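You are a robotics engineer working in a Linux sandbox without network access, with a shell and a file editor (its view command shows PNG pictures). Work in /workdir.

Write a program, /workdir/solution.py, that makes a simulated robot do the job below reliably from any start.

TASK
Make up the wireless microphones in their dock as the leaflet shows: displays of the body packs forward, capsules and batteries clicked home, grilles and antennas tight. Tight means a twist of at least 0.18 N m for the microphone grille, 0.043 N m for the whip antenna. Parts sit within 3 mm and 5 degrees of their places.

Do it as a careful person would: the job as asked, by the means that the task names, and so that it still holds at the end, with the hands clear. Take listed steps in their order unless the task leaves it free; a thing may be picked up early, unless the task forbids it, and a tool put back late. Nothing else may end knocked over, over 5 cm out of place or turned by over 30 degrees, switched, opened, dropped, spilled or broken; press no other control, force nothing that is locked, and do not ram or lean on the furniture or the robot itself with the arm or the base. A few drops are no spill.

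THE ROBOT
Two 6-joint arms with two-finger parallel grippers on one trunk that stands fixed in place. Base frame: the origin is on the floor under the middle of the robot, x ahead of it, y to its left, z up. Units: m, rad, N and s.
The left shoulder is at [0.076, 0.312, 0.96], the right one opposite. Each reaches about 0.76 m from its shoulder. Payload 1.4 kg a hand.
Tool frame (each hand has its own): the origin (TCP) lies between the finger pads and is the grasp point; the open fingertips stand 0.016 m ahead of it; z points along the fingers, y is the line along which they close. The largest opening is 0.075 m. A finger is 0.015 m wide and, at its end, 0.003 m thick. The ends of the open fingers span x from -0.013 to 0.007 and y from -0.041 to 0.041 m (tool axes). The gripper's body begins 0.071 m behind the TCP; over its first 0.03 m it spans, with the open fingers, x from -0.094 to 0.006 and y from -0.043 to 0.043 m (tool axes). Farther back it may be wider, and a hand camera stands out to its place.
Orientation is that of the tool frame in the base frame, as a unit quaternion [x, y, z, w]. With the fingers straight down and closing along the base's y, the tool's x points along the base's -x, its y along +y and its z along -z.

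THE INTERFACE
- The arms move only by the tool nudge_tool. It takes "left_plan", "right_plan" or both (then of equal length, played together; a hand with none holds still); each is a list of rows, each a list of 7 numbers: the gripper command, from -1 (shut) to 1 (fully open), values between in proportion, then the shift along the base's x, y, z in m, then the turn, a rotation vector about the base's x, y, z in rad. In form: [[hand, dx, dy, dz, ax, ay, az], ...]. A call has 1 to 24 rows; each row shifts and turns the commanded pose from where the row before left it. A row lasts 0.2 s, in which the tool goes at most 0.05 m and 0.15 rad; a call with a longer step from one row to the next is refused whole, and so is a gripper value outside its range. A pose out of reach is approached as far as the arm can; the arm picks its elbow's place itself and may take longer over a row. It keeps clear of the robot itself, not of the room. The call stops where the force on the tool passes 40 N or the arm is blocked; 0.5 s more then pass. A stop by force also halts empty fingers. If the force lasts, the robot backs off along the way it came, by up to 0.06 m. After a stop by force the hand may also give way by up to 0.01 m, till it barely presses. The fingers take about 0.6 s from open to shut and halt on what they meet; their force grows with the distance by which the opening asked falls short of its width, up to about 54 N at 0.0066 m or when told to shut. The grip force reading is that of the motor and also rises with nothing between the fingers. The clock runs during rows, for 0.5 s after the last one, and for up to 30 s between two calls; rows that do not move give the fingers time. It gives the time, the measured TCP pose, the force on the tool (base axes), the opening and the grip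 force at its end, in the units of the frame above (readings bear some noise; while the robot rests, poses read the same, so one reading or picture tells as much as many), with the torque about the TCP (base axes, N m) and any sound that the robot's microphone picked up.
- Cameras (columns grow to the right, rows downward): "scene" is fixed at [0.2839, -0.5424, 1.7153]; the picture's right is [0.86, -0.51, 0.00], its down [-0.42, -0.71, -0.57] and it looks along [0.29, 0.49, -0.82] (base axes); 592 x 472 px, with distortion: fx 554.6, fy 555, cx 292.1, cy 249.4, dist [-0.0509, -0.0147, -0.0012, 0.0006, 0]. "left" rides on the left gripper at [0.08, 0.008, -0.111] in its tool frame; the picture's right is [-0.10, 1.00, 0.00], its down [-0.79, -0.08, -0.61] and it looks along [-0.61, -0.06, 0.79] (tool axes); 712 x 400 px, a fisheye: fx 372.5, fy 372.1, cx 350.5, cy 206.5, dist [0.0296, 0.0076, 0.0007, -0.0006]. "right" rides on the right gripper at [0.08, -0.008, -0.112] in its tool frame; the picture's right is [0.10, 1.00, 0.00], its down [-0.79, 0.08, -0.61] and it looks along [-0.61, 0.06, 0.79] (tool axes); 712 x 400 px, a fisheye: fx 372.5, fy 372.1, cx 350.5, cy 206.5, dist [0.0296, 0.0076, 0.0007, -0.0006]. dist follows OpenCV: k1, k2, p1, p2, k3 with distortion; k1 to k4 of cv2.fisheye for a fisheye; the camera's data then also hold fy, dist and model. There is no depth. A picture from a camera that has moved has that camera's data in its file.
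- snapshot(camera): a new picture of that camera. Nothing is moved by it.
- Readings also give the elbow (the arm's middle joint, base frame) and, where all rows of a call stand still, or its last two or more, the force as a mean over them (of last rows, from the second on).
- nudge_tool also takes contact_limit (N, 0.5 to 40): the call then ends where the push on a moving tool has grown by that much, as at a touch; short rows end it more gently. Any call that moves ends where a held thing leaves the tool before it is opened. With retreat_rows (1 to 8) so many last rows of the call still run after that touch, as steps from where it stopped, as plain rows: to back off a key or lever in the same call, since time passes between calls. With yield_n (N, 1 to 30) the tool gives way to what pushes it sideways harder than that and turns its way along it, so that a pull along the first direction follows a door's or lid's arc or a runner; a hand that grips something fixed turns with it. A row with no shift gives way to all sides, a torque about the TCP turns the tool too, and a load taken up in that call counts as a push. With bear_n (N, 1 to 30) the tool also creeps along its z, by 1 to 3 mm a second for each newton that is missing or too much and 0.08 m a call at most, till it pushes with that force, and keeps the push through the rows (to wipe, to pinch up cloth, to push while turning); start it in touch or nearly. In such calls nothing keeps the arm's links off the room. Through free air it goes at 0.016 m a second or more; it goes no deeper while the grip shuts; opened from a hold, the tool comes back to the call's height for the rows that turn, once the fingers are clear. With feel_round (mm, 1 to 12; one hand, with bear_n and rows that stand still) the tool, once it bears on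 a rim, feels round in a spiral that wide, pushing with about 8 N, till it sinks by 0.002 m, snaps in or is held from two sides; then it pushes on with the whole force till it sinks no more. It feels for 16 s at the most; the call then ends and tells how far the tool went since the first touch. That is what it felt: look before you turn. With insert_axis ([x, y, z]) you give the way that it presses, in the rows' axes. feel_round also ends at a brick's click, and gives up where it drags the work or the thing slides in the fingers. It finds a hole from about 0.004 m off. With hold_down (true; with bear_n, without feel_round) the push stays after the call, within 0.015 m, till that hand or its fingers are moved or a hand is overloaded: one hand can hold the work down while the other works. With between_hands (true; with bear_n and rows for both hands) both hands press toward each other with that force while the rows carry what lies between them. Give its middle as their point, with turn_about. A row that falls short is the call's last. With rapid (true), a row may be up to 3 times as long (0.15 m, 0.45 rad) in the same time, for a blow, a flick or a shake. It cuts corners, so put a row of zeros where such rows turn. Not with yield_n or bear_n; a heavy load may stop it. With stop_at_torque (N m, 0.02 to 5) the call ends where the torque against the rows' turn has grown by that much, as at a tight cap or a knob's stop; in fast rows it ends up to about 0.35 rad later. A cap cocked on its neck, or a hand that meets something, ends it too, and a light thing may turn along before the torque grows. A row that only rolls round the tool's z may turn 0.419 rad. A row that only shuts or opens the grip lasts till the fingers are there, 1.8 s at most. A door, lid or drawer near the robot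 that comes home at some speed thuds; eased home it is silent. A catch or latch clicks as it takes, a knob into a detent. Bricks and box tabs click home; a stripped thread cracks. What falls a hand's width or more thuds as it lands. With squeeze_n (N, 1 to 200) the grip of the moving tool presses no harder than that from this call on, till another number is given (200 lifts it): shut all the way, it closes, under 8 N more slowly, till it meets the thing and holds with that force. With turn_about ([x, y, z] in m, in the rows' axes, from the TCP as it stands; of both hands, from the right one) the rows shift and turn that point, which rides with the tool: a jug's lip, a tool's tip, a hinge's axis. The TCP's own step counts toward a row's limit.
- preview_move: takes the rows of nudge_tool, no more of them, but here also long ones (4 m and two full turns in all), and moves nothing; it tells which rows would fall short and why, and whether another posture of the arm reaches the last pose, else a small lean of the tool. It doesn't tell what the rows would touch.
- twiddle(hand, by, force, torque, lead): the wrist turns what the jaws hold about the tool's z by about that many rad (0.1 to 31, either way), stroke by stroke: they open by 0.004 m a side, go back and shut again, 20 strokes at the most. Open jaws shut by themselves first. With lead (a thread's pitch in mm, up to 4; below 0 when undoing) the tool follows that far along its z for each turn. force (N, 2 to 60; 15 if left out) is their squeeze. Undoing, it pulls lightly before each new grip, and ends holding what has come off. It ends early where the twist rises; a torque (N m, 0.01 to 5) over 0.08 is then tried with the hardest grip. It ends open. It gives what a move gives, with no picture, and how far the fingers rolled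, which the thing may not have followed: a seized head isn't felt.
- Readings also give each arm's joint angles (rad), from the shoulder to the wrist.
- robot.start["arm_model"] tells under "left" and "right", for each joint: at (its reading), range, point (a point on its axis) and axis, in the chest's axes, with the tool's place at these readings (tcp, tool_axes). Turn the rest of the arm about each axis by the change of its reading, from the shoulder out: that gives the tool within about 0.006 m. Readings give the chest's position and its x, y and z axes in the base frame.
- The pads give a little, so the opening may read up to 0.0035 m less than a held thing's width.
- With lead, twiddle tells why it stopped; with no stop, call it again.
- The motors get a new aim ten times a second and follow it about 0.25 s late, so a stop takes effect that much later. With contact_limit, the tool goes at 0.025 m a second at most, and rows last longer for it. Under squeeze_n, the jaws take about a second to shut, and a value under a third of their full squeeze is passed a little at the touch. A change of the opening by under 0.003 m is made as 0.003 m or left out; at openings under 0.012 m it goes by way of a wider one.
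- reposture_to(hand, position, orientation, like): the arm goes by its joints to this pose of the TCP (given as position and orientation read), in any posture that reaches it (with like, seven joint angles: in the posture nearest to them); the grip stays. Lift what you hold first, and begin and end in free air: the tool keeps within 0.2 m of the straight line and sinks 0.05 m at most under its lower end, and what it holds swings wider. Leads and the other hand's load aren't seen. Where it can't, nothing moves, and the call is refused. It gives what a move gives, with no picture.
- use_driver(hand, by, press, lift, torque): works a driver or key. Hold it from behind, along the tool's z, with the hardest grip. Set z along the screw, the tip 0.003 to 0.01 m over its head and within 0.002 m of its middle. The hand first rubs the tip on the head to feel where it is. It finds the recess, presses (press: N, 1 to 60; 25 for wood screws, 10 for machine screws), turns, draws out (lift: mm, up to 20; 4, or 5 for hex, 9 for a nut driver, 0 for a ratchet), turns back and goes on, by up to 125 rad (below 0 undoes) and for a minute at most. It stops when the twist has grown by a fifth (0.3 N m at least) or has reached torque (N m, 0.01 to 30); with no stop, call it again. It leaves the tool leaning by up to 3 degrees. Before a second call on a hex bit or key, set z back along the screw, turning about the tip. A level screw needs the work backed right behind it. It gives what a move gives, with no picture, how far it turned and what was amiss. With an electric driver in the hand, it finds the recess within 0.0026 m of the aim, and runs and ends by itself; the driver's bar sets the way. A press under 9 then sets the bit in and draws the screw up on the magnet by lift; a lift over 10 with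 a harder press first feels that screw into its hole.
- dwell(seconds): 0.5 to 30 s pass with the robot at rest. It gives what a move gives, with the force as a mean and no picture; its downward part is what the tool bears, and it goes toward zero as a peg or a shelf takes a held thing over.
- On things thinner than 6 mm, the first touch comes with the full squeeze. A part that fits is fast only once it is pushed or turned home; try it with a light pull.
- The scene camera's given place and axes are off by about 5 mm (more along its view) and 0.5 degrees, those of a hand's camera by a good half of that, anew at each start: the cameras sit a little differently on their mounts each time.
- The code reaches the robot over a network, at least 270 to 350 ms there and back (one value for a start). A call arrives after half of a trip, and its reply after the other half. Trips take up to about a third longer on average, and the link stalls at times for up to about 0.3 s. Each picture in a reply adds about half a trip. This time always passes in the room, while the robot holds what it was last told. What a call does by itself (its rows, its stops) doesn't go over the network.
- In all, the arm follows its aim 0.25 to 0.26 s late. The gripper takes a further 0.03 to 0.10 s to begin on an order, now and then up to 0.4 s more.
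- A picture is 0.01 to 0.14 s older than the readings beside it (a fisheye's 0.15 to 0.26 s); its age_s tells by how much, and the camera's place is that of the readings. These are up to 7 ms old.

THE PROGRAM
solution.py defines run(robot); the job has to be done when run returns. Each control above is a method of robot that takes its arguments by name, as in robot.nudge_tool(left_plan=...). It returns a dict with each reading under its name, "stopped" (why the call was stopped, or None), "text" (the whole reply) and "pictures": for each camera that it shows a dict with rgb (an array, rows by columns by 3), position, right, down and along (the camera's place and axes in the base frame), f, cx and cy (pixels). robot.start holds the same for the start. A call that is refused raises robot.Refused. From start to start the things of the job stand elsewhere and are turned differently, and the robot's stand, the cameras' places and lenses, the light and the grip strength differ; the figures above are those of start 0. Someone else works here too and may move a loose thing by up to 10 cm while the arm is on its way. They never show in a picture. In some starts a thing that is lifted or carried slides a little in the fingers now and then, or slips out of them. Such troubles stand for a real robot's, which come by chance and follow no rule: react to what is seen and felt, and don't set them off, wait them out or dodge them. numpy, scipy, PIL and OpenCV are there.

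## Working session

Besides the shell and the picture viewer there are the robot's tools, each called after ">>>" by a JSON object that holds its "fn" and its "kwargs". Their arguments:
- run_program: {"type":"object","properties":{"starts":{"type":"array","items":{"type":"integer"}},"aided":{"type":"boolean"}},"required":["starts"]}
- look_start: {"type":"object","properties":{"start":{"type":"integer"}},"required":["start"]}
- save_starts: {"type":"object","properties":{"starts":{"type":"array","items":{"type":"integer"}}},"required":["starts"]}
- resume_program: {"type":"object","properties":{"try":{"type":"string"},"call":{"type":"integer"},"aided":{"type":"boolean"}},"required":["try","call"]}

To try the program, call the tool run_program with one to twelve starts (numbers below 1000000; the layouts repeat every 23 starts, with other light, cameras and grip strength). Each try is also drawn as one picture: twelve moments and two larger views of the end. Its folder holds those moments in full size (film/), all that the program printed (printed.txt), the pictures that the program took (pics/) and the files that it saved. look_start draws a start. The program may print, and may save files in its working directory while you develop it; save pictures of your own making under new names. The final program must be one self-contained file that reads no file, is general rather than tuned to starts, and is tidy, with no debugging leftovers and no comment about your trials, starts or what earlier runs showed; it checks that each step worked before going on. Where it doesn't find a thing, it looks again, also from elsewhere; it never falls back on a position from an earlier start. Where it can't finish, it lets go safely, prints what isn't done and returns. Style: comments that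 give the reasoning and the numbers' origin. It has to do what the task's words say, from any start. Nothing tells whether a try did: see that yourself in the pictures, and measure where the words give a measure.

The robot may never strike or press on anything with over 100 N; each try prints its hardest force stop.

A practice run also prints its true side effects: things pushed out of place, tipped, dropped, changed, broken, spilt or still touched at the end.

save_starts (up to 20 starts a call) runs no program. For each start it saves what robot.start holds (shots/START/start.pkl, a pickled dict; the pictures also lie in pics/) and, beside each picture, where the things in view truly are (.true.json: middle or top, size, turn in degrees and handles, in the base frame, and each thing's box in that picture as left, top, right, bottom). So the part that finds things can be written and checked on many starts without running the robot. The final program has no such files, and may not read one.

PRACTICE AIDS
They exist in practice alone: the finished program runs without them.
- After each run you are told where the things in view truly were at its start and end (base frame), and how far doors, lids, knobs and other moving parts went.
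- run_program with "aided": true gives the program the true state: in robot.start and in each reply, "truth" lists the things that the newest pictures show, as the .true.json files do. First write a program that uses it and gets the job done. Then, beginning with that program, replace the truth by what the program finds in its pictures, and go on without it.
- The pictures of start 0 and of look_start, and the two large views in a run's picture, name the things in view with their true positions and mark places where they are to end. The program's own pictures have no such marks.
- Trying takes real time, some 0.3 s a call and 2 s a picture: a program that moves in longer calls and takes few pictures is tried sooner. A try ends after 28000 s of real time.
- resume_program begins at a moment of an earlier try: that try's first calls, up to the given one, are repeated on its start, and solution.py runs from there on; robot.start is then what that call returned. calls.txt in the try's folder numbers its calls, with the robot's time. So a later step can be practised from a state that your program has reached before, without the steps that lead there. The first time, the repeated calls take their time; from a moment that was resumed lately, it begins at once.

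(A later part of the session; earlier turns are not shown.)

```bash
cd /workdir && cat src/e_world.py src/f_plan.py src/g_skills.py
```

```text
# ----------------------------------------------------------------------------
# The world: what lies where, as seen, and how much room a posture leaves
# ----------------------------------------------------------------------------
# The robot's shelf, column and mast, measured in the scene pictures.
TRUNK = Shape('trunk', [brick((-80, 160), (-470, 470), (850, 900), HAND_COLOUR), tube(90, 0, 860, HAND_COLOUR),
                        tube(35, 900, 1500, HAND_COLOUR, at=(-20, 0))])
# The leaflet is an A3 card that leans back by 28 degrees on a prop; its face looks along -y.
LEAFLET = Shape('leaflet', [Solid([(x, y + d, z) for x in (-210, 210) for y, z in ((0, 0), (140, 263)) for d in (0, 2)],
                                  (205, 200, 190))])

RESTING = spread_of((1.0, 1.0, 0.05), (0.05, 0.05, 1.0))  # on the table: free only to slide and turn
SLACK = spread_of(0.15, 0.25)


class Thing(Frame):
    def __init__(self, world, shape, T, spread):
        super().__init__(world.estimate, None, T, spread, shape)
        self.name, self.seated = shape.name, False
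        self.freedom, self.pivot = RESTING, None

    def rest_on(self, parent, local, freedom, pivot=None):
        """Set the pose, with the spread by which the thing can move there."""
        self.freedom, self.pivot = freedom, pivot
        self.put(parent, local, freedom, pivot)

    def shake(self, share):
        self.loosen(share * self.freedom, self.pivot)

    @property
    def middle(self):
        return place(self.T, self.shape.centre)


class World:
    def __init__(self, robot):
        self.robot, self.estimate = robot, Estimate()
        self.arms = [Arm(robot, side, self.estimate) for side in BASE]
        self.things = []
        self.fingers = {arm: [Frame(self.estimate, arm, np.eye(4), spread_of(0.2, 0.1), f) for f in FINGERS]
                        for arm in self.arms}

    def other(self, arm):
        return self.arms[arm is self.arms[0]]

    def all(self, shape):
        return [thing for thing in self.things if thing.shape is shape]

    def snap(self, arm):
        picture = self.robot.snapshot(camera=arm.side)['pictures'][arm.side]
        arm.set_read(camera_pose(picture) @ inverse(arm.mount))  # the same reading with more digits
        return View(picture, arm.camera.T)

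    def in_view(self, view, thing):
        corners = thing.shape.centre + thing.shape.size / 2 * np.array([[0, 0, 0], *np.eye(3), *-np.eye(3)])
        return view.shows(view.project(place(thing.T, corners))).any()

    def look(self, arm, view=None):
        """Take a picture and fit the estimate to it. Gives (edge length, share found) for each thing in view.

        A thing that fits poorly may have been nudged or caught on a wrong edge, so it gets a second try with
        more play. Whatever still isn't where it should be is left out, and the rest fitted again.
        """
        view, estimate = view or self.snap(arm), self.estimate
        for frame, sign in zip(self.fingers[arm], (-1, 1)):
            frame.put(arm, shift(0, sign * arm.width / 2, 0), spread_of((0.2, 0.6, 0.2), 0.1))
        frames = [thing for thing in self.things if self.in_view(view, thing)]
        for thing in frames:
            thing.shake(0.12)
        frames += self.fingers[arm]
        screens = arm.bodies()[:1] + self.other(arm).bodies()
        start, seen, retried = estimate.x.copy(), {}, False
        while frames:
            cov, length, agreed = fit_edges(view, arm.camera, frames, screens, SLACK)
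            seen.update(zip(frames, zip(length, agreed)))
            poor = [f for f in frames if isinstance(f, Thing) and seen[f][0] > 15 and seen[f][1] < 0.6]
            wrong = [f for f in frames if seen[f][0] > 0 and seen[f][1] < 0.45]
            if not wrong and (retried or not poor):
                estimate.cov = cov
                break
            estimate.x = start.copy()
            if poor and not retried:
                for thing in poor:
                    thing.shake(2.5)
            else:
                screens += [(f.shape, f.T) for f in wrong]
                frames = [f for f in frames if f not in wrong]
            retried = True
        view.T = arm.camera.T
        self.view, self.seen = view, seen
        return seen

    def table_distance(self, points):
        return points[..., 2] - TABLE_Z

    def room(self, arm, q, opening, load=None, instead=None, low=False):
        """The least distance between arm and surroundings at each posture of a stack.

        `load` is a (shape, pose in the tool) that has to stay clear too; `instead` maps things to the
        poses that they will have by then, or to None. With `low`, nearness to the table counts less:
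        fingertips that brush it do no harm.
        """
        T = arm.tool(q)
        opening = np.broadcast_to(opening, len(q))[:, None, None] / 2 * np.array([0, 1, 0])
        hand = np.concatenate([FINGER_SKINS[0] - opening, FINGER_SKINS[1] + opening,
                               PALM_SKIN + 0 * opening] + ([place(load[1], load[0].skin) + 0 * opening] if load else []), 1)
        centres, radii = arm.balls(q)
        # Far from the TCP the skin's points lie wider apart and the pose is less sure.
        thick = np.r_[np.clip(0.06 * np.linalg.norm(hand[0], axis=1) - 0.001, 0, 0.005), radii]
        points = np.concatenate([hand @ T[:, :3, :3].swapaxes(1, 2) + T[:, None, :3, 3], centres], 1)
        far = 0.03
        distance = self.table_distance(points) - thick
        distance = np.minimum((distance - 0.7 * MM) * 3 if low else distance, far)
        bodies = [(t.shape, (instead or {}).get(t, t.T)) for t in self.things if t is not arm.load]
        bodies += self.other(arm).bodies() + [(TRUNK, np.eye(4))]
        reach = thick + far
        for shape, at in bodies:
            if at is None:
                continue
            middle, half = place(at, shape.centre), np.abs(at[:3, :3]) @ shape.size / 2
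            near = np.abs(points[..., 2] - middle[2]) < half[2] + reach
            if shape is TRUNK:
                near[:, -4:] = False  # the upper arm stands on it
            for axis in (0, 1):
                near &= np.abs(points[..., axis] - middle[axis]) < half[axis] + reach
            if near.any():
                apart = shape.distance(place(inverse(at), points[near])) - thick[np.nonzero(near)[1]]
                distance[near] = np.minimum(distance[near], apart)
        other = self.other(arm)
        theirs, their_radii = other.balls(other.q)
        sparse = np.r_[np.arange(0, hand.shape[1], 8), hand.shape[1] + np.arange(len(radii))]
        apart = np.linalg.norm(points[:, sparse, None] - theirs, axis=-1) - their_radii - thick[sparse, None]
        return np.minimum(distance.min(1), apart.min((1, 2)) - 0.015)

    def route(self, arm, goal, opening):
        """Waypoints in joint space from where the arm is to a goal, clear of everything, or None."""
        load = arm.load and (arm.load.shape, arm.load.local)
        ends = np.array([arm.goal, goal])
        at_ends = self.room(arm, ends, opening, load)

        def clear(a, b):
            path = a + np.linspace(0, 1, int(np.abs(b - a).max() / 0.025) + 2)[:, None] * (b - a)
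            # Near its ends a path can't be asked for more room than they have.
            away = np.abs(path[:, None] - ends).max(2)
            wanted = np.minimum(0.025, (at_ends - 0.002 + 0.08 * away).min(1))
            return all(np.all(self.room(arm, path[k::4], opening, load) >= wanted[k::4]) for k in (2, 0, 1, 3)
                       if len(path) > k)

        if clear(*ends):
            return [goal]
        rng = np.random.default_rng(0)

        def raised(q, lift, scatter):
            """Shoulder back and wrist up: the hand rises and comes nearer."""
            q = q + lift * np.array([0, -1.0, 0.35, 0, 0, 0]) + scatter * rng.normal(size=6)
            return np.clip(q, JOINT_LOW + 0.15, JOINT_HIGH - 0.15)

        for attempt in range(60):
            lift, scatter = (0.12 * (attempt + 1), 0) if attempt < 6 else (rng.uniform(0.05, 0.9), 0.005 * attempt)
            for vias in ([raised(ends.mean(0), lift, scatter)], [raised(q, lift, scatter) for q in ends]):
                stops = [ends[0], *vias, goal]
                if all(clear(a, b) for a, b in zip(stops, stops[1:])):
                    return stops[1:]
        return None


# ----------------------------------------------------------------------------
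# Choosing grasps. A part goes to its seat in one grasp if some grasp fits both
# where it lies and where it belongs; else it is put down on the way, turned or
# nearer the other arm, and taken anew.
# ----------------------------------------------------------------------------
TILTS = np.r_[-120:0:15, 0:40:10, 40:80:5, 80:140:10] * DEG
APPROACH_GAP, RELEASE_GAP = 16 * MM, 8 * MM  # opening beyond the part's width
BACK_OFF = 60 * MM
NO = np.inf


class Grasps:
    """Tool poses in a part's frame. Each family is (azimuths, width, heights, contacts).

    The jaws close square to the part's length; the tool tilts from that length by any of TILTS.
    A height is (mm up the part, cost); a contact is (x, z, cost), the spot on the pads that takes it.
    """

    def __init__(self, *families):
        rows = [(shift(0, 0, height * MM) @ leaning(azimuth * DEG, tilt) @ shift(-x * MM, 0, -z * MM),
                 width * MM, dear + shallow)
                for azimuths, width, heights, contacts in families
                for azimuth in azimuths for height, dear in heights for x, z, shallow in contacts for tilt in TILTS]
        self.T, self.width, self.cost = (np.array(column) for column in zip(*rows))


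DEEP, SHALLOW, TIP = (0, 2, 0.0), (1.5, 8, 0.3), (2, 11.5, 0.7)
PACK_GRASPS = Grasps(((90, 270), 64, ((62, 0.3), (72, 0.5)), (DEEP, SHALLOW)),
                     ((0, 180), 32, ((58, 0.0), (70, 0.1)), (DEEP,)))
RING_GRASPS = Grasps(((0,), 35, ((6.5, 0), (8, 0.3), (9.5, 0.8)), (TIP,)))
GRASPS = {
    HANDLE: Grasps(((0,), 33, ((75, 0.1), (95, 0.0), (115, 0.3)), ((0, 3, 0.0), SHALLOW))),
    RED_RING: RING_GRASPS, BLUE_RING: RING_GRASPS,
    CAPSULE: Grasps(((0,), 20, ((15, 0), (18, 0.3)), (DEEP, (1.5, 9, 0.2), TIP))),
    GRILLE: Grasps(((0,), 47, ((33, 0),), (DEEP, SHALLOW))),
    BLACK_PACK: PACK_GRASPS, BEIGE_PACK: PACK_GRASPS,
    ANTENNA: Grasps(((0,), 12.8, ((22, 0), (26, 0.2)), (DEEP, SHALLOW, TIP))),
    BATTERY: Grasps(((90, 270), 36, ((42, 0.2), (52, 0)), (SHALLOW, TIP, (2.5, 13, 1.0))),
                    ((0, 180), 14, ((52, 0),), (SHALLOW,))),
}
ROUND = (HANDLE, RED_RING, BLUE_RING, CAPSULE, GRILLE, ANTENNA)


def lying(height_mm, rise=0.0):
    """A part on its side with its top along x, its middle over the origin left to `resting`."""
    return shift(0, 0, height_mm * MM) @ rot_y(np.pi / 2 - rise)


# How each part may safely be put down on the way. The handle's taper lifts its top a little.
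UPRIGHT = np.eye(4)
RESTS = {HANDLE: [lying(15, 2 / 137)], CAPSULE: [lying(10), UPRIGHT], ANTENNA: [lying(6.4)],
         BATTERY: [lying(7) @ rot_z(np.pi / 2), lying(7) @ rot_z(-np.pi / 2)]}


def resting(shape, rest, xy, heading):
    """The pose of a part that rests in this way with its middle over a point of the table."""
    middle = place(rest, shape.centre)
    return shift(xy[0], xy[1], TABLE_Z) @ rot_z(heading) @ shift(-middle[0], -middle[1], 0) @ rest


def alike(shape, T):
    """The poses that can't be told from T, as far as jaws that close level can use them."""
    if shape is BATTERY:
        return T @ rot_z(np.array([0, np.pi]))
    if shape not in ROUND:
        return T[None]
    if abs(T[2, 2]) > 0.9:
        return T @ rot_z(np.arange(0, 360, 10) * DEG)
    return T @ rot_z(np.arctan2(T[2, 1], T[2, 0]) + np.array([0, np.pi]))


def strain(q):
    """The cost of a posture: joints near their ends, an elbow nearly straight, a wrist bent far sideways."""
    room = joint_room(q)
    cost = 2.5 * np.exp(-np.maximum(room, 0) / 0.12) + 0.8 * np.exp(-np.maximum(q[..., 2] - ELBOW_BEND, 0) / 0.3)
    return np.where((room > 0.05) & (q[..., 2] > ELBOW_BEND + 0.12), cost + 0.35 * q[..., 4] ** 2, NO)


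class Station:
    """A pose of a part with the cost of each arm, equivalent pose and grasp there.

    Reach is cheap to reckon and done at once; room is looked at only when a plan wants the station.
    """

    def __init__(self, world, thing, T, lift, gap, toll=0.0):
        self.world, self.thing, self.T, self.gap, self.checked = world, thing, T, gap, False
        self.grasps, self.poses = GRASPS[thing.shape], alike(thing.shape, T)
        tools = self.poses[:, None] @ self.grasps.T
        stops = np.array([tools, tools @ shift(0, 0, -BACK_OFF), shift(0, 0, lift) @ tools])
        # The jaws have to close level and come from above or from the side.
        usable = (np.abs(tools[..., 2, 1]) < 0.3) & (tools[..., 2, 2] < 0.2)
        self.q = np.zeros((2, 3) + usable.shape + (6,))
        self.cost = np.full((2,) + usable.shape, NO)
        for a, arm in enumerate(world.arms):
            q = arm.joints(stops[:, usable])
            self.q[a][:, usable] = q
            self.cost[a][usable] = strain(q).max(0) + toll

    def check(self):
        for a, arm in enumerate(self.world.arms):
            for stop, where in enumerate((self.T, self.T, None)):
                v, g = np.nonzero(np.isfinite(self.cost[a]))
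                for part in (slice(k, k + 200) for k in range(0, len(v), 200)):
                    room = self.world.room(arm, self.q[a, stop, v[part], g[part]], self.grasps.width[g[part]] + self.gap,
                                           instead={self.thing: where}, low=True)
                    self.cost[a, v[part], g[part]] += np.where(
                        room > 0.5 * MM, (3, 2, 1)[stop] * np.exp(-np.abs(room) / (3.5 * MM)), NO)
        self.checked = True

    def best(self):
        return self.cost.min(1)

    def pose_for(self, a, g):
        return self.poses[self.cost[a, :, g].argmin()]


def plan_legs(start, goal, stops):
    """The cheapest chain of (arm index, grasp index, from, to) between two stations, or None."""
    start.check()
    goal.check()
    grasp_cost = start.grasps.cost
    while True:
        via = np.array([stop.best() for stop in stops]).reshape((len(stops),) + start.best().shape)
        # holding[n][arm, grasp]: the cost of having the part in that grasp after putting it down n times
        holding, came = [start.best() + grasp_cost], []
        for _ in range(3 if stops else 0):
            arriving = (holding[-1] + via).reshape(len(stops), -1)
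            leaving = arriving.min(1)[:, None, None] + via + grasp_cost
            came.append((leaving.argmin(0), arriving.argmin(1)))
            holding.append(leaving.min(0))
        totals = np.array(holding) + goal.best()
        if not np.isfinite(totals.min()):
            return None
        n, a, g = np.unravel_index(totals.argmin(), totals.shape)
        legs, to = [], goal
        for stop_for, grasp_for in reversed(came[:n]):
            s = stop_for[a, g]
            legs.insert(0, (a, g, stops[s], to))
            to, (a, g) = stops[s], np.unravel_index(grasp_for[s], via.shape[1:])
        legs.insert(0, (a, g, start, to))
        unchecked = [leg[3] for leg in legs if not leg[3].checked]
        if not unchecked:
            return legs
        for stop in unchecked:
            stop.check()


# ----------------------------------------------------------------------------
# Handling
# ----------------------------------------------------------------------------
IN_HAND = spread_of((1.2, 0.4, 1.2), (0.6, 1.5, 0.6))  # the jaws fix y; a part can slide and rock between them


class Trouble(Exception):
    """A step didn't go as planned; look again and start it anew."""


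class Hands:
    def __init__(self, world):
        self.world = world

    def travel(self, arm, q, opening=None):
        """Go to a posture by a clear way, with the other arm parked."""
        world = self.world
        if opening is not None and abs(opening - arm.width) > 2 * MM:
            arm.open_to(opening)
        route = world.route(arm, q, arm.width)
        if route is None:
            raise Trouble('no clear way for the %s arm' % arm.side)
        arm.follow(route)

    def park(self, arm):
        if np.abs(arm.goal - arm.home).max() > 0.1:
            self.travel(arm, arm.home)

    def see(self, arm, *things):
        seen = self.world.look(arm)
        for thing in things:
            length, share = seen.get(thing, (0, 0))
            if length < 8 or share < 0.45:
                raise Trouble('the %s is not where it was thought to be' % thing.name)

    def pick(self, arm, thing, taken_as, index, squeeze, lift):
        """Grasp a thing. `taken_as` is the one among its like poses that the grasp refers to."""
        grasps = GRASPS[thing.shape]
        grasp, width = grasps.T[index], grasps.width[index]
        thing.origin = thing.origin @ inverse(thing.T) @ taken_as
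        self.park(self.world.other(arm))
        self.travel(arm, arm.joints(thing.T @ grasp @ shift(0, 0, -BACK_OFF)), min(width + APPROACH_GAP, WIDEST))
        self.see(arm, thing)
        near = thing.T @ grasp @ shift(0, 0, -0.022)
        arm.follow(arm.line(near), speed=0.6)
        arm.settle(near, 2 * MM, 2 * MM)
        self.see(arm, thing)
        arm.follow(arm.line(thing.T @ grasp), speed=0.4)
        arm.settle(thing.T @ grasp, 1 * MM, 1 * MM)
        arm.shut(squeeze)
        print('   shut: width %.1f (want %.1f)' % (arm.width * 1e3, width * 1e3), 'miss', gap(arm.T, thing.T @ grasp) * 1e3)
        if not -5 * MM < arm.width - width < 3 * MM:
            raise Trouble('the jaws did not close on the %s' % thing.name)
        # Closing centres the part and turns it square to the pads; the rest stays as it lay.
        miss = gap(inverse(arm.T) @ thing.T @ grasp, np.eye(4)) * [1, 0, 1, 0, 1, 0]
        thing.rest_on(arm, small_move(miss) @ inverse(grasp), IN_HAND, np.zeros(3))
        arm.load = thing
        arm.follow(arm.line(shift(0, 0, lift) @ arm.T), speed=0.4)
        self.see(arm, thing)
        print('   in hand', gap(thing.local @ grasp, np.eye(4)) * 1e3, 'width %.1f' % (arm.width * 1e3))

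    def tool_for(self, arm, T):
        """The tool pose that gives the held thing the pose T."""
        return T @ inverse(arm.load.local)

    def let_go(self, arm, parent, freedom, local=None):
        thing = arm.load
        thing.rest_on(parent, (inverse(parent.T) if parent else np.eye(4)) @ thing.T if local is None else local, freedom)
        arm.load = None
        arm.open_to(min(arm.width + RELEASE_GAP + 2 * MM, WIDEST))
        arm.follow(arm.line(arm.T @ shift(0, 0, -BACK_OFF), arm.T), speed=0.5)

    def put_down(self, arm, T):
        thing = arm.load
        self.travel(arm, arm.joints(self.tool_for(arm, shift(0, 0, 0.03) @ T)))
        self.see(arm, thing)
        above = self.tool_for(arm, shift(0, 0, 0.006) @ T)
        arm.follow(arm.line(above), speed=0.4)
        arm.settle(above, 2 * MM, 2 * MM)
        arm.follow(arm.line(self.tool_for(arm, shift(0, 0, -0.003) @ T)), speed=0.2, free=False)
        print('   put down', gap(thing.T, T) * 1e3)
        self.let_go(arm, None, RESTING, shift(*(thing.T - T)[:2, 3], 0) @ T)
        thing.shake(2)
        self.see(arm, thing)

    def spots(self, thing):
        """Free places on the table, spread over where the arms work best."""
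        grid = np.stack(np.meshgrid(np.arange(0.3, 0.62, 0.02), np.arange(-0.6, 0.61, 0.02), [TABLE_Z + 0.008]), -1).reshape(-1, 3)
        free = np.min([t.shape.distance(place(inverse(t.T), grid)) for t in self.world.things if t is not thing], 0)
        free = free - thing.shape.radius
        grid, free = grid[free > 0.025], free[free > 0.025]
        free = np.where(grid[:, 0] > 0.40, free, 0)
        wanted = [(0.36, 0), (0.48, 0)] + [(x, s * y) for s in (1, -1) for x, y in ((0.36, 0.17), (0.34, 0.36), (0.48, 0.2), (0.46, 0.44), (0.58, 0.32))]
        picks = {np.argmin(np.linalg.norm(grid[:, :2] - w, axis=1) - 2 * np.minimum(free, 0.06) + (free == 0)) for w in wanted}
        return grid[sorted(picks), :2]

    def fetch(self, thing, seat, entry, squeeze, lift=0.03):
        """Get a thing into a hand that can seat it. Gives that arm and the seat's pose for its grasp."""
        world, shape = self.world, thing.shape
        for _ in range(5):
            stops = [Station(world, thing, resting(shape, rest, xy, heading), 0.03, APPROACH_GAP, toll=1.2)
                     for xy in self.spots(thing) for rest in RESTS.get(shape, [UPRIGHT])
                     for heading in ([0] if shape in ROUND and rest is UPRIGHT else np.arange(0, 360, 20) * DEG)]
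            legs = plan_legs(Station(world, thing, thing.T, lift, APPROACH_GAP),
                             Station(world, thing, seat(), entry + 0.02, RELEASE_GAP), stops)
            if legs is None:
                raise Trouble('no grasp brings the %s to its place' % thing.name)
            for a, g, start, end in legs:
                print('  leg', world.arms[a].side, 'tilt %.0f' % (TILTS[g % len(TILTS)] / DEG), 'g', g, 'cost %.1f %.1f' % (start.best()[a, g], end.best()[a, g]), 'to', end.T[:3, 3] * 1e3)
            a, g, start, end = legs[0]
            arm = world.arms[a]
            self.pick(arm, thing, start.pose_for(a, g), g, squeeze, lift)
            if len(legs) == 1:
                return arm, inverse(end.T) @ end.pose_for(a, g)
            self.put_down(arm, end.pose_for(a, g))
        raise Trouble('the %s took too many grasps' % thing.name)

    def line_up(self, arm, seat, entry, across):
        """Bring the held thing's foot just over the mouth of its seat, `entry` above the seat itself."""
        thing = arm.load
        foot = thing.local[:3, 3]
        self.travel(arm, arm.joints(self.tool_for(arm, seat() @ shift(0, 0, entry + 0.02))))
        self.see(arm, thing)
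        arm.follow(arm.line(self.tool_for(arm, seat() @ shift(0, 0, entry + 0.005))), speed=0.3)
        for _ in range(4):
            arm.settle(self.tool_for(arm, seat() @ shift(0, 0, entry + 0.005)), across, 2 * MM, foot)
            self.see(arm, thing)
            miss = gap(thing.T, seat() @ shift(0, 0, entry + 0.005))
            print('   line up', miss * 1e3)
            if np.hypot(*miss[:2]) < 1.3 * across:
                break
```

```bash
cd /workdir && cat dev/dbg.py dev/x3.py dev/offline.py dev/ovs.py dev/build.sh dev/crops.py dev/shapefit.py dev/t6.py; ls start0 start0/pics shots/0 shots/0/pics
```

```text
# ---------------- development helpers (not in the final program) ----------------
import pickle, time, os
np.set_printoptions(precision=1, suppress=True, linewidth=200)
TRUE_SHAPES = {'charging dock': DOCK, 'parts holder': HOLDER, 'microphone handle': HANDLE, 'red channel ring': RED_RING,
               'blue channel ring': BLUE_RING, 'microphone capsule': CAPSULE, 'microphone grille': GRILLE, 'whip antenna': ANTENNA,
               'slim battery': BATTERY, 'black body pack': BLACK_PACK, 'beige body pack': BEIGE_PACK, 'leaflet': LEAFLET}
def true_pose(t):
    shape = TRUE_SHAPES[t['name']]; yaw = t['yaw'] * DEG
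    if shape is LEAFLET: return shift(*t['centre'][:2], TABLE_Z) @ rot_z(yaw) @ shift(0, -0.0965, 0)
    if t['tilt'] < 20:
        return shift(*t['centre'][:2], t['foot_top_z'][0]) @ rot_z(yaw) @ shift(-shape.centre[0], -shape.centre[1], 0)
    return resting(shape, RESTS[shape][0], t['centre'], yaw + {HANDLE: 90, CAPSULE: 0, BATTERY: -90, ANTENNA: 0}[shape] * DEG)
def things_from_truth(world, truth):
    for t in truth:
        if t['name'] in TRUE_SHAPES and not any(x.shape is TRUE_SHAPES[t['name']] and np.linalg.norm(x.middle[:2] - t['centre'][:2]) < .02 + .1*(x.shape is LEAFLET) for x in world.things):
            world.things.append(Thing(world, TRUE_SHAPES[t['name']], true_pose(t), RESTING * [2, 2, 1, 1, 1, 2]))
def overlay(view, bodies, count, scale=2):
    im = cv2.resize(view.rgb, None, fx=scale, fy=scale, interpolation=cv2.INTER_CUBIC)
    e = Edges(view, bodies, range(count), 2.5)
    if len(e.owner):
        for u in (view.project(e.points(bodies)) + 0.5) * scale - 0.5:
            cv2.circle(im, (int(round(u[0] * 8)), int(round(u[1] * 8))), 5, (255, 255, 0), -1, cv2.LINE_8, 3)
    return im[::-1, ::-1] if view.fisheye else im
class Spy:
    """Wraps the robot: logs calls."""
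    def __init__(s, robot): s.r = robot; s.start = robot.start; s.Refused = robot.Refused; s.n = 0; s.truth = robot.start.get('truth'); s.log = []; s.t = 0
    def __getattr__(s, name):
        def call(**kw):
            r = getattr(s.r, name)(**kw); s.n += 1
            if name == 'snapshot': s.truth = r.get('truth'); s.picture = r['pictures'][kw['camera']]
            s.log.append((name, kw, {k: v for k, v in r.items() if k != 'pictures'}))
            s.t = r.get('time', s.t)
            extra = [l for l in r['text'].split('\n') if not l.startswith(('time', 'left_', 'right_', 'chest', 'taken'))]
            if name != 'snapshot' and (r['stopped'] or any(w in r['text'] for w in ('sound', 'short', 'heard', 'click'))): print('   [%d] %s' % (s.n, ' | '.join(extra)[:400]))
            return r
        return call
LOOKS = [0]
_look = World.look
def look_logged(self, arm, view=None):
    t0 = time.process_time(); seen = _look(self, arm, view); LOOKS[0] += 1; k = LOOKS[0]; view = self.view
    bodies = [(t.shape, t.T) for t in self.things] + arm.bodies()[::-1] + self.other(arm).bodies()
    os.makedirs('ov', exist_ok=True)
    cv2.imwrite('ov/%03d.jpg' % k, overlay(view, bodies, len(self.things) + 2)[..., ::-1])
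    pickle.dump(dict(picture=self.robot.picture, T=view.T, bodies=[(s.name, T) for s, T in bodies], truth=self.robot.truth, width=arm.width, side=arm.side), open('ov/%03d.pkl' % k, 'wb'))
    bad = ['%s %.0f/%.2f' % (f.shape.name, n, a) for f, (n, a) in seen.items() if n > 8 and a < 0.6]
    print('   look %d [%d] %s %.1fs' % (k, self.robot.n, arm.side, time.process_time() - t0), 'poor:' + ', '.join(bad) if bad else '')
    return seen
World.look = look_logged
def vs_truth(world, thing):
    c = [t for t in world.robot.truth or [] if TRUE_SHAPES.get(t['name']) is thing.shape]
    if not c: return 'no truth'
    t = min(c, key=lambda t: np.linalg.norm(t['centre'] - thing.middle))
    return 'true %s c=%s z=%s yaw %s tilt %s; est-true %s' % (thing.name, t['centre'], t['foot_top_z'], t['yaw'], t['tilt'], (thing.middle - t['centre']) * 1e3)
def probe(arm, seat, heights, **kw):
    thing = arm.load
    for h in heights:
        said = arm.follow(arm.line(H.tool_for(arm, seat() @ shift(0, 0, h * MM))), speed=0.25, free=False, rest=2, **kw)
        print('   aim %.0f at' % h, gap(thing.T, seat()) * 1e3, 'F', arm.force, 'w %.1f' % (arm.width * 1e3))
def run(robot):
    global H
    robot = Spy(robot); w = World(robot); H = Hands(w); things_from_truth(w, robot.truth)
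    try:
        for arm, s in zip(w.arms, (1, -1)):
            for hd, r, z, t, roll in ((-0.5, 0.36, 0.97, 15, 0), (-0.55, 0.45, 0.96, 35, -0.5), (0.1, 0.42, 0.95, 25, -0.7), (-0.6, 0.54, 0.93, 50, 0.1)):
                T = shift(BASE[arm.side][0] + r * np.cos(hd), BASE[arm.side][1] + s * r * np.sin(hd), z) @ leaning(s * (hd + roll), t * DEG)
                H.travel(arm, arm.joints(T)); v = w.snap(arm); things_from_truth(w, robot.truth); w.look(arm, v)
            H.park(arm)
        dock = w.all(DOCK)[0]; handle = w.all(HANDLE)[0]
        for t in w.things: print(vs_truth(w, t)) if t.shape in (DOCK, HANDLE) else 0
        base = lambda: dock.T @ shift(SOCKETS[0][0] * MM, SOCKETS[0][1] * MM, 0.016)
        arm, spin = H.fetch(handle, base, 0.03, 40)
        seat = lambda: base() @ spin
        H.line_up(arm, seat, 0.03, 1 * MM); print(vs_truth(w, handle))
        probe(arm, seat, (24, 14, 6, 0, -6, -12, -18))
        H.let_go(arm, dock, spread_of((1, 1, 5), (1, 1, 0.1))); w.look(arm); print(vs_truth(w, handle), handle.local[:3, 2:].T * 1e3)
        for shape, z, entry, sq, hs in ((RED_RING, 137, 18, 15, (13, 8, 3, 0, -4)), (CAPSULE, 155, 8, 30, (4, 0, -4, -8))):
            thing = min(w.all(shape), key=lambda t: -t.middle[1])
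            base = lambda: handle.T @ shift(0, 0, z * MM)
            arm, spin = H.fetch(thing, base, entry * MM, sq)
            seat = lambda: base() @ spin
            H.line_up(arm, seat, entry * MM, 0.5 * MM); print(vs_truth(w, thing))
            probe(arm, seat, hs)
            if shape is CAPSULE:
                for f in (5, 10, 15, 20, 25): print('push', f); probe(arm, seat, (0,), push=(-f * UP, seat()[:3, 3]))
                w.look(arm); print(vs_truth(w, thing))
                arm.follow([arm.joints(arm.T)], free=False)
            H.let_go(arm, handle, spread_of((1, 1, 2), (1, 1, 0.1))); w.look(arm); print(vs_truth(w, thing), thing.local[:3, 2:].T * 1e3)
        H.park(arm)
    finally:
        pickle.dump(robot.log, open('log.pkl', 'wb'))
# offline world from a saved start
import sys,pickle,json,glob
sys.path[:0]=['dev']
def load(*extra):
    G={}
    src=''.join(open(f).read() for f in sorted(glob.glob('/workdir/src/[a-y]_*.py'))+['/workdir/dev/dbg.py',*extra])
    open('/tmp/all.py','w').write(src); exec(compile(src,'/tmp/all.py','exec'),G); G['World'].look=G['_look']; return G
class Fake:
    class Refused(Exception): pass
    def __init__(s,n):
        s.start=pickle.load(open(f'/workdir/shots/{n}/start.pkl','rb'))
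        s.truth=[t for c in ('scene','left','right') for t in json.load(open(f'/workdir/shots/{n}/pics/000_{c}.true.json'))['things']]
import sys,glob,cv2,numpy as np
# ovs.py RUN cols scale crop|- idx...
d=sorted(glob.glob(f'runs/{sys.argv[1]}*'))[-1]; cols=int(sys.argv[2]); sc=float(sys.argv[3]); ims=[]
for k in sys.argv[5:]:
    im=cv2.imread(f'{d}/ov/{int(k):03d}.jpg')
    if sys.argv[4]!='-': x0,y0,x1,y1=[2*int(v) for v in sys.argv[4].split(',')]; im=im[y0:y1,x0:x1]
    im=cv2.resize(im,None,fx=sc/2,fy=sc/2,interpolation=cv2.INTER_AREA); cv2.putText(im,k,(3,15),0,.6,(0,255,255),2); ims.append(im)
while len(ims)%cols: ims.append(0*ims[0])
cv2.imwrite('view/a.png',np.vstack([np.hstack(ims[i:i+cols]) for i in range(0,len(ims),cols)]))
#!/bin/sh
cd /workdir; cat src/[a-y]_*.py dev/dbg.py "$@" > solution.py; python3 -m py_compile solution.py
# crops.py SOURCE name count size : closest views of a shape, with overlay and without
from offline import *
globals().update(load())
SHAPES={s.name:s for s in list(TRUE_SHAPES.values())+[PALM]}
def bodies_of(e):
    f=iter(FINGERS*2); return [(next(f) if n=='finger' else SHAPES[n],T) for n,T in e['bodies']]
def entries(src):
    if src.endswith('.pkl'): return pickle.load(open(src,'rb'))
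    return [pickle.load(open(f,'rb')) for f in sorted(glob.glob(sorted(glob.glob(f'runs/{src}*'))[-1]+'/ov/*.pkl'))]
def crop(e,i,size,radius=None,centre=None):
    v=View(e['picture'],e['T']); B=bodies_of(e); s,T=B[i]; c=place(T,s.centre if centre is None else centre); u=v.project(c); rad=(radius or s.radius)*1.1/np.linalg.norm(c-v.eye)*372
    k=size/(2*rad); M=np.array([[-k,0,size/2+k*u[0]],[0,-k,size/2+k*u[1]]]); im=cv2.warpAffine(v.rgb,M,(size,size),flags=cv2.INTER_CUBIC)
    im=(255*(im/255.)**0.75).astype(np.uint8); ed=Edges(v,B,[i],max(7/k,1))
    if len(ed.owner):
        for p in v.project(ed.points(B))@M[:,:2].T+M[:,2]: cv2.circle(im,(int(p[0]*8),int(p[1]*8)),6,(255,255,0),-1,cv2.LINE_8,3)
    return im
if __name__=='__main__':
    E=entries(sys.argv[1]); count,size=int(sys.argv[2]),int(sys.argv[3]); rows=[]
    for name in sys.argv[4:]:
        c=[]
        for e in E:
            v=View(e['picture'],e['T'])
            for i,(s,T) in enumerate(bodies_of(e)):
                if s.name==name and v.shows(v.project(place(T,s.centre)),50): c.append((np.linalg.norm(place(T,s.centre)-v.eye),e,i))
        c.sort(key=lambda x:x[0]); rows.append(np.hstack([crop(e,i,size) for d,e,i in c[:count]]))
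    cv2.imwrite('view/a.png',np.vstack(rows)[...,::-1])
from crops import *
from scipy.spatial import cKDTree
np.set_printoptions(precision=2)
_init=Solid.__init__
def init(self,corners,*a,**k): _init(self,corners,*a,**k); self.corners=np.asarray(corners,float)*MM
Solid.__init__=init
class Lite:
    def __init__(s,name,solids):
        s.name,s.solids=name,solids; V=np.vstack([x.corners for x in solids]); s.centre=(V.max(0)+V.min(0))/2; s.radius=np.linalg.norm(V-s.centre,axis=1).max()
def shapefit(name,make,p0,sig,E,maxd=0.33,free=(1.5,1.5,.05,.05,.05,1.5),per_view=(.25,.25,.25,.15,.15,.15),iters=6,pick=None,show=True):
    p0=np.array(p0,float); p=p0.copy(); sig=np.broadcast_to(sig,p.shape)+1e-6; obs=[]; inst=[]
    for e in E:
        v=View(e['picture'],e['T']); B=bodies_of(e)
        for i,(s,T) in enumerate(B):
            c=place(T,s.centre)
            if s.name==name and np.linalg.norm(c-v.eye)<maxd and v.shows(v.project(c),-40) and (pick is None or pick(T,e)):
                k=[j for j,U in enumerate(inst) if np.linalg.norm(place(U,s.centre)-c)<.008 and angle_between(U[:3,2],T[:3,2])<.1 and e.get('src')==inst_src[j]]
                if not k: inst.append(T); inst_src.append(e.get('src')) if len(inst)>1 else globals().update(inst_src=[e.get('src')]); k=[len(inst)-1]
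                obs.append((v,B,i,k[0]))
    n=len(p); xi=np.zeros((len(inst),6)); xv=np.zeros((len(obs),6)); N=n+6*len(inst)+6*len(obs)
    pr=np.r_[sig,np.tile(spread_of(free[:3],free[3:]),len(inst)),np.tile(spread_of(per_view[:3],per_view[3:]),len(obs))]
    for it in range(iters):
        S=make(*p); D=[[(b.corners-a.corners)/.01 for a,b in zip(S,make(*(p+.01*e)))] for e in np.eye(n)]; sh=Lite(name,S)
        pts=[];dis=[]; u=np.linspace(0,1,41)[:,None,None]
        for k,s in enumerate(S):
            idx=cKDTree(s.corners).query(s.ends)[1]; pts.append((s.ends[:,0]*u+s.ends[:,1]*(1-u)).reshape(-1,3))
            dis.append(np.stack([(d[k][idx[:,0]]*u+d[k][idx[:,1]]*(1-u)).reshape(-1,3) for d in D],-1))
        tree=cKDTree(np.vstack(pts)); dis=np.vstack(dis); H=np.diag(pr**-2.); g=-np.r_[p-p0,xi.ravel(),xv.ravel()]/pr**2; reach=[6,4,3,2.5,2,2,2,2][it]; ag=[]
        for m,(v,B,i,k) in enumerate(obs):
            T=moved(inst[k],xi[k]+xv[m]); B[i]=(sh,T); ed=Edges(v,B,[i],2.0)
            if len(ed.owner)<5: continue
            P=ed.points(B); J=ed.rates(v,P); off,st=ed.search(v,v.project(P),np.full(len(P),reach)); sc=max(reach*.35,.7)
            l=st*np.exp(-.5*(off/sc)**2); w=l/(l.sum(1,keepdims=True)+.1)*ed.weight[:,None]/(2*sc)**2
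            A=np.c_[np.einsum('nd,ndk->nk',J[:,:3]@T[:3,:3],dis[tree.query(ed.local)[1]]),np.tile(J@adjoint(np.eye(3),T[:3,3]),2)]
            ix=np.r_[np.arange(n),n+6*k+np.arange(6),n+6*len(inst)+6*m+np.arange(6)]
            H[np.ix_(ix,ix)]+=A.T@(A*w.sum(1)[:,None]); g[ix]+=A.T@(w*off).sum(1); ag.append(np.sum(ed.weight*((np.abs(off)<1.2)&(st>.2)).any(1))/ed.weight.sum())
        d=np.linalg.solve(H,g)*1.3; p+=d[:n]; xi+=d[n:n+6*len(inst)].reshape(-1,6); xv+=d[n+6*len(inst):].reshape(-1,6)
    print(name,len(obs),'views',len(inst),'inst agree %.2f'%np.mean(ag),'\n  p',p,'\n  sd',np.sqrt(np.diag(np.linalg.inv(H))[:n]))
    ims=[]
    for v,B,i,k in sorted(obs,key=lambda o:np.linalg.norm(place(o[1][o[2]][1],sh.centre)-o[0].eye))[:10:2]:
        ims.append(crop2(v,B,i,320))
    while len(ims)<5: ims.append(0*ims[0])
    ROWS.append(np.hstack(ims)); cv2.imwrite('view/a.png',np.vstack(ROWS)[...,::-1])
    return p
ROWS=[]
def crop2(v,B,i,size):
    s,T=B[i]; c=place(T,s.centre); u=v.project(c); rad=s.radius*1.1/np.linalg.norm(c-v.eye)*372
    k=size/(2*rad); M=np.array([[-k,0,size/2+k*u[0]],[0,-k,size/2+k*u[1]]]); im=cv2.warpAffine(v.rgb,M,(size,size),flags=cv2.INTER_CUBIC)
    im=(255*(im/255.)**0.75).astype(np.uint8); ed=Edges(v,B,[i],max(7/k,1))
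    for p in v.project(ed.points(B))@M[:,:2].T+M[:,2]: cv2.circle(im,(int(p[0]*8),int(p[1]*8)),6,(255,255,0),-1,cv2.LINE_8,3)
    return im
def sources(*names):
    out=[]
    for n in names:
        for e in entries(n): e['src']=n; out.append(e)
    return out
from shapefit import *
E=sources('dev/posed17.pkl','013')
def grille(rc,zc,r1,r2,r3,r4,r5,r6,r7,r8,zb0,zb1,rb):
    return [lathe([(r1,zc),(r2,17),(r3,23),(r4,31),(r5,39),(r6,46),(r7,52),(r8,56)],(50,50,56)),tube(rc,0,zc,(85,115,95),trust=.3),tube(rb,zb0,zb1,(140,145,145),trust=.5)]
shapefit('grille',grille,[17.2,12,17.5,20.3,22.6,23.3,22.4,19.6,13.5,4,29,33,23.6],1.5,E,free=(3,3,.05,.05,.05,.1))
shapefit('holder',lambda a,b,h,c,sx,sy,x0,x1:[block(a,b,c,0,h,(225,223,220))]+[patch((x-sx,x+sx),(-sy,sy),h,(130,130,125),trust=.5) for x in (x0,x1)],[84,28,16,4,8,19,18,62],1,sources('013'),maxd=.45)
shapefit('black pack',lambda a,b,h,c,sx,sy,x0,x1,y0,y1:[block(a,b,c,0,h,(42,42,42)),tube(3,h,89,GOLD,at=(sx,sy)),patch((x0,x1),(y0,y1),h,(20,18,15)),brick((-22,22),(-b-.1,-b),(57,73),(125,150,115),flat=True),brick((-11,11),(b,16),(6,70),(105,115,110),trust=.5)],[32,12,82,3,22,0,-27,10,-7,7],1,E,maxd=.4)
shapefit('antenna',lambda a,z1,z2,b,z3,t:[lathe([(a,0),(a,z1),(b+.1,z2)],(15,15,15)),tube(b,z2,z3,(15,15,15)),tube(t,z3,84,(15,15,15))],[6.4,30,39,2,78,2.7],1.5,E,maxd=.4,free=(2,2,.05,.05,.05,.1))
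shots/0:
pics
start.pkl

shots/0/pics:
000_left.json
000_left.png
000_left.true.json
000_right.json
000_right.png
000_right.true.json
000_scene.json
000_scene.png
000_scene.true.json

start0:
pics

start0/pics:
000_left.json
000_left.png
000_right.json
000_right.png
000_scene.json
000_scene.png
```

View /workdir/start0/pics/000_scene.png

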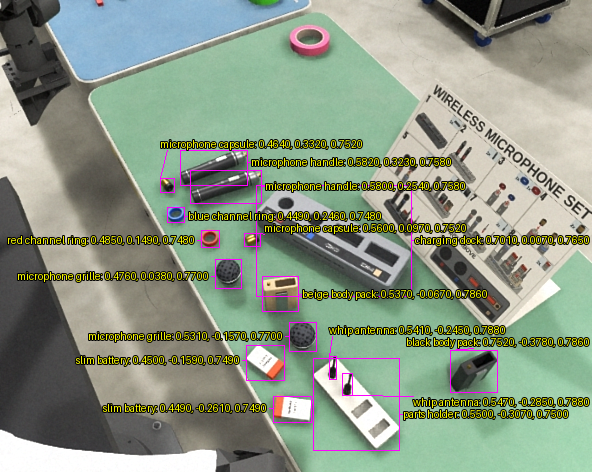

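```bash
cd /workdir && cat runs/013_start17/printed.txt | cut -c1-220; ls runs/013_start17; cat shots/17/pics/000_scene.true.json | head -c 2500
```

```text
   look 1 [2] left 0.3s poor:grille 49/0.55
   look 2 [4] left 0.1s poor:grille 59/0.49
   look 3 [6] left 0.1s 
   look 4 [8] left 0.1s poor:grille 51/0.59, finger 20/0.53
   look 5 [11] right 0.3s 
   look 6 [13] right 0.0s 
   look 7 [15] right 0.2s poor:grille 51/0.54, grille 58/0.48
   look 8 [17] right 0.0s 
true dock c=[0.605, -0.018, 0.765] z=[0.742, 0.788] yaw -88.0 tilt 0; est-true [-0.3  0.2  0. ]
true handle c=[0.477, 0.207, 0.758] z=[0.74, 0.776] yaw -93.0 tilt 89; est-true [-0.9  0.5  0.2]
true handle c=[0.658, 0.235, 0.758] z=[0.74, 0.776] yaw -102.0 tilt 89; est-true [1.2 1.3 0.2]
  leg left tilt 90 g 99 cost 0.5 2.0 to [609.5 104.4 758. ]
   look 9 [21] left 0.1s 
   look 10 [23] left 0.1s poor:handle 28/0.50
   shut: width 32.5 (want 33.0) miss [-0.7  0.6 -3.4  0.6  0.4  5. ]
   look 11 [27] left 0.1s 
   in hand [  0.1  -0.2  -3.5   1.2 -31.7  -3.5] width 32.5
   look 12 [30] left 0.0s 
   look 13 [34] left 0.0s 
   line up [ 1.  -0.3 -0.8  0.4 -2.9  0.6]
true handle c=[0.609, 0.104, 0.876] z=[0.793, 0.958] yaw -148.0 tilt 2; est-true [ 0.9 -0.2 -2.4]
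   aim 24 at [-0.  -0.8 25.2 -2.8 -0.7 -0.8] F [-2.7 -0.1 -0.8] w 32.5
   aim 14 at [ 0.2 -1.  15.3 -3.2 -2.7 -1. ] F [-2.8  0.3 -0.6] w 32.5
   aim 6 at [  0.8  -0.2   8.8   2.1 -13.5  -3.3] F [-2.7  0.2 -0.3] w 32.5
   aim 0 at [ 0.2 -0.9  1.3 -1.1 -8.4 -2.3] F [-2.9  0.5 -0.4] w 32.5
   aim -6 at [ 0.1 -0.2 -4.9 -0.  -4.1  3.1] F [-2.   0.   0.7] w 32.5
   aim -12 at [ 0.2 -0.2 -8.3  0.1 -6.2  5.9] F [-2.3 -0.1  0.9] w 32.5
   aim -18 at [  2.8  -1.4  -8.6  -5.  -19.7  -4.3] F [-4.1  0.4  2. ] w 32.5
   look 14 [44] left 0.3s poor:grille 40/0.40
true handle c=[0.609, 0.105, 0.834] z=[0.752, 0.915] yaw -151.0 tilt 0; est-true [ 1.2 -0.8 -3. ] [[ -37.1  -14.3  999.2]
 [-119.    10.3    7.6]]
  leg left tilt 50 g 66 cost 1.1 1.1 to [609.4 106.3 886.4]
   look 15 [47] left 0.4s poor:grille 62/0.47, finger 32/0.33
   look 16 [50] left 0.3s poor:grille 39/0.33
   shut: width 35.0 (want 35.0) miss [-0.5 -0.1  0.6 -0.4 -1.7  1.2]
   look 17 [58] left 0.3s poor:red ring 124/0.60, holder 54/0.59
   in hand [-0.1 -0.   1.1  6.1 33.2 -6.9] width 35.0
   look 18 [60] left 0.1s poor:handle 179/0.54, grille 27/0.54
   look 19 [63] left 0.1s poor:red ring 86/0.58
   line up [ -5.7   1.9   2.9 -36.3 -64.1 -11.5]
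   look 20 [65] left 0.1s poor:handle 153/0.58
   line up [  0.5   1.3  -0.3  -3.  -14.3  -1.8]
   look 21 [70] left 0.1s 
   line up [-0.6 -1.1 -3.2 -3.2 -0.5 -6. ]
   look 22 [75] left 0.1s poor:handle 162/0.55
   line up [ 2.1 -0.4  0.5 -3.3 -7.6 -3.3]
true red ring c=[0.61, 0.105, 0.917] z=[0.911, 0.923] yaw -56.0 tilt 1; est-true [-0.6  0.2  0.9]
   aim 13 at [ 0.   0.4 15.  -2.2 -3.2 -4.7] F [0.7 0.  1.3] w 35.0
   aim 8 at [ 0.1  0.1 10.  -0.4 -3.2 -4.1] F [-0.3 -1.1  2.5] w 35.0
   aim 3 at [-0.   0.3  5.4 -0.6 -3.5 -4. ] F [0.2 0.3 2. ] w 35.0
   aim 0 at [-0.1 -0.   2.  -0.5 -3.5 -4.1] F [ 0.3 -0.8  0.7] w 35.0
   aim -4 at [ 0.7  0.  -0.9 -3.6 -6.9 -3.1] F [0.2 0.8 2.6] w 35.0
   look 23 [83] left 0.1s 
true red ring c=[0.609, 0.105, 0.893] z=[0.887, 0.899] yaw -56.0 tilt 0; est-true [-0.1  0.5  0.9] [[-11.8 -15.  999.8]
 [  0.8   1.2 136.8]]
  leg left tilt 80 g 72 cost 0.5 0.9 to [607.6 105.6 906.1]
   look 24 [86] left 0.1s poor:handle 43/0.30
   look 25 [89] left 0.1s 
   shut: width 19.6 (want 20.0) miss [-1.3 -0.8 -0.5 -2.3  4.9  2.8]
   look 26 [93] left 0.1s 
   in hand [-0.6  0.1 -2.7 -0.5 38.9  1.8] width 19.6
   look 27 [95] left 0.1s poor:finger 15/0.50
   look 28 [99] left 0.1s poor:finger 15/0.52
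   line up [-0.1 -0.   1.6 -1.1  0.4 -3.1]
true capsule c=[0.609, 0.104, 0.933] z=[0.92, 0.947] yaw 161.0 tilt 3; est-true [-2.4  1.2 -0.1]
   aim 4 at [ 1.  -1.1  5.6 -1.8 -9.1  1.9] F [-0.3  0.6  0.6] w 19.6
   aim 0 at [  1.5  -1.6   3.7  -4.7 -17.7   2.5] F [-1.   0.4  2.8] w 19.6
   aim -4 at [  2.7  -0.9   3.8  -6.3 -25.2   2.7] F [-1.3 -0.4  1.9] w 19.6
   aim -8 at [  3.9  -0.8   3.6 -11.2 -35.7   2.8] F [-1.7  0.6  3.5] w 19.6
push 5
   aim 0 at [ 0.8  0.2  0.9  0.3 -6.2  0. ] F [ 1.  -1.2  3.9] w 19.6
push 10
   aim 0 at [-0.8  0.6 -2.6  4.3 -1.  -0.2] F [ 0.8 -0.4  7.7] w 19.6
push 15
   aim 0 at [-2.3 -0.2 -5.9  3.3 11.4 -0. ] F [-0.4 -1.  11.5] w 19.6
push 20
   [107] left joints allow a turn about the tool's z of: [2.094, -2.094] | heard: snap
   aim 0 at [ -4.5   0.9 -11.5   6.   25.3   0.4] F [ 0.  -0.2 16.5] w 19.6
push 25
   [108] left joints allow a turn about the tool's z of: [1.92, -1.92] | stops so far: 1 | stopped in row 5 (left hand): the arm was blocked; the commanded pose is now the measured one
Traceback (most recent call last):
  File "solution.py", line 1360, in run
    for f in (5, 10, 15, 20, 25): print('push', f); probe(arm, seat, (0,), push=(-f * UP, seat()[:3, 3]))
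                                                    ~~~~~^^^^^^^^^^^^^^^^^^^^^^^^^^^^^^^^^^^^^^^^^^^^^^^^
  File "solution.py", line 1333, in probe
    said = arm.follow(arm.line(H.tool_for(arm, seat() @ shift(0, 0, h * MM))), speed=0.25, free=False, rest=2, **kw)
  File "solution.py", line 784, in follow
    said = self.play_rows(self.rows(path, speed, push) + [[self.grip] + [0.0] * 6] * rest)
  File "solution.py", line 779, in play_rows
    raise Stopped(reply['stopped'])
<run_path>.Stopped: stopped in row 5 (left hand): the arm was blocked; the commanded pose is now the measured one
calls.txt
film
film.png
log.pkl
ov
pics
printed.txt
solution.py
{"time_s": 0.0, "things": [{"name": "charging dock", "centre": [0.605, -0.018, 0.765], "size": [0.324, 0.1, 0.046], "yaw": -88.0, "tilt": 0, "foot_top_z": [0.742, 0.788], "box": [319, 174, 385, 288]}, {"name": "microphone handle", "centre": [0.477, 0.207, 0.758], "size": [0.034, 0.034, 0.163], "yaw": -93.0, "tilt": 89, "foot_top_z": [0.74, 0.776], "box": [258, 162, 319, 176]}, {"name": "red channel ring", "centre": [0.472, -0.031, 0.748], "size": [0.035, 0.035, 0.012], "yaw": -81.0, "tilt": 0, "foot_top_z": [0.742, 0.754], "box": [287, 231, 302, 246]}, {"name": "microphone handle", "centre": [0.658, 0.235, 0.758], "size": [0.034, 0.034, 0.163], "yaw": -102.0, "tilt": 89, "foot_top_z": [0.74, 0.776], "box": [323, 152, 383, 167]}, {"name": "blue channel ring", "centre": [0.409, 0.045, 0.748], "size": [0.035, 0.035, 0.012], "yaw": 44.0, "tilt": 0, "foot_top_z": [0.742, 0.754], "box": [259, 211, 274, 224]}, {"name": "black body pack", "centre": [0.696, -0.288, 0.786], "size": [0.064, 0.028, 0.089], "yaw": -70.0, "tilt": 0, "foot_top_z": [0.742, 0.831], "box": [397, 291, 431, 340]}, {"name": "beige body pack", "centre": [0.439, -0.49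, 0.786], "size": [0.064, 0.028, 0.089], "yaw": 59.0, "tilt": 0, "foot_top_z": [0.742, 0.831], "box": [285, 398, 313, 450]}, {"name": "microphone capsule", "centre": [0.484, 0.026, 0.752], "size": [0.02, 0.02, 0.026], "yaw": 101.0, "tilt": 90, "foot_top_z": [0.742, 0.762], "box": [292, 213, 303, 226]}, {"name": "microphone grille", "centre": [0.455, -0.103, 0.77], "size": [0.047, 0.047, 0.056], "yaw": -102.0, "tilt": 0, "foot_top_z": [0.742, 0.798], "box": [279, 244, 301, 271]}, {"name": "microphone capsule", "centre": [0.458, 0.137, 0.752], "size": [0.02, 0.02, 0.026], "yaw": 41.0, "tilt": 90, "foot_top_z": [0.742, 0.762], "box": [277, 183, 289, 195]}, {"name": "microphone grille", "centre": [0.598, -0.286, 0.77], "size": [0.047, 0.047, 0.056], "yaw": -166.0, "tilt": 0, "foot_top_z": [0.742, 0.798], "box": [354, 307, 378, 336]}, {"name": "whip antenna", "centre": [0.489, -0.281, 0.788], "size": [0.013, 0.013, 0.084], "yaw": -90.0, "tilt": 0, "foot_top_z": [0.746, 0.83], "box": [309, 304, 316, 329]}, {"name": "slim battery", "centre": [0.422, -0.199, 0.749], "size": [0.036, 0.014, 0.063], "yaw": -32.0, "tilt": 90, "foot_top_z": [0.742, 0.756], "box": [264, 283, 292, 314]}, {"name": "whip antenna", "centre": [0.488, -0.321, 0.788], "size": [0.013, 0.013, 0.084], "yaw": -90.0, "tilt": 0, "foot_top_z": [0.746, 0.83], "box": [311, 322, 
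```

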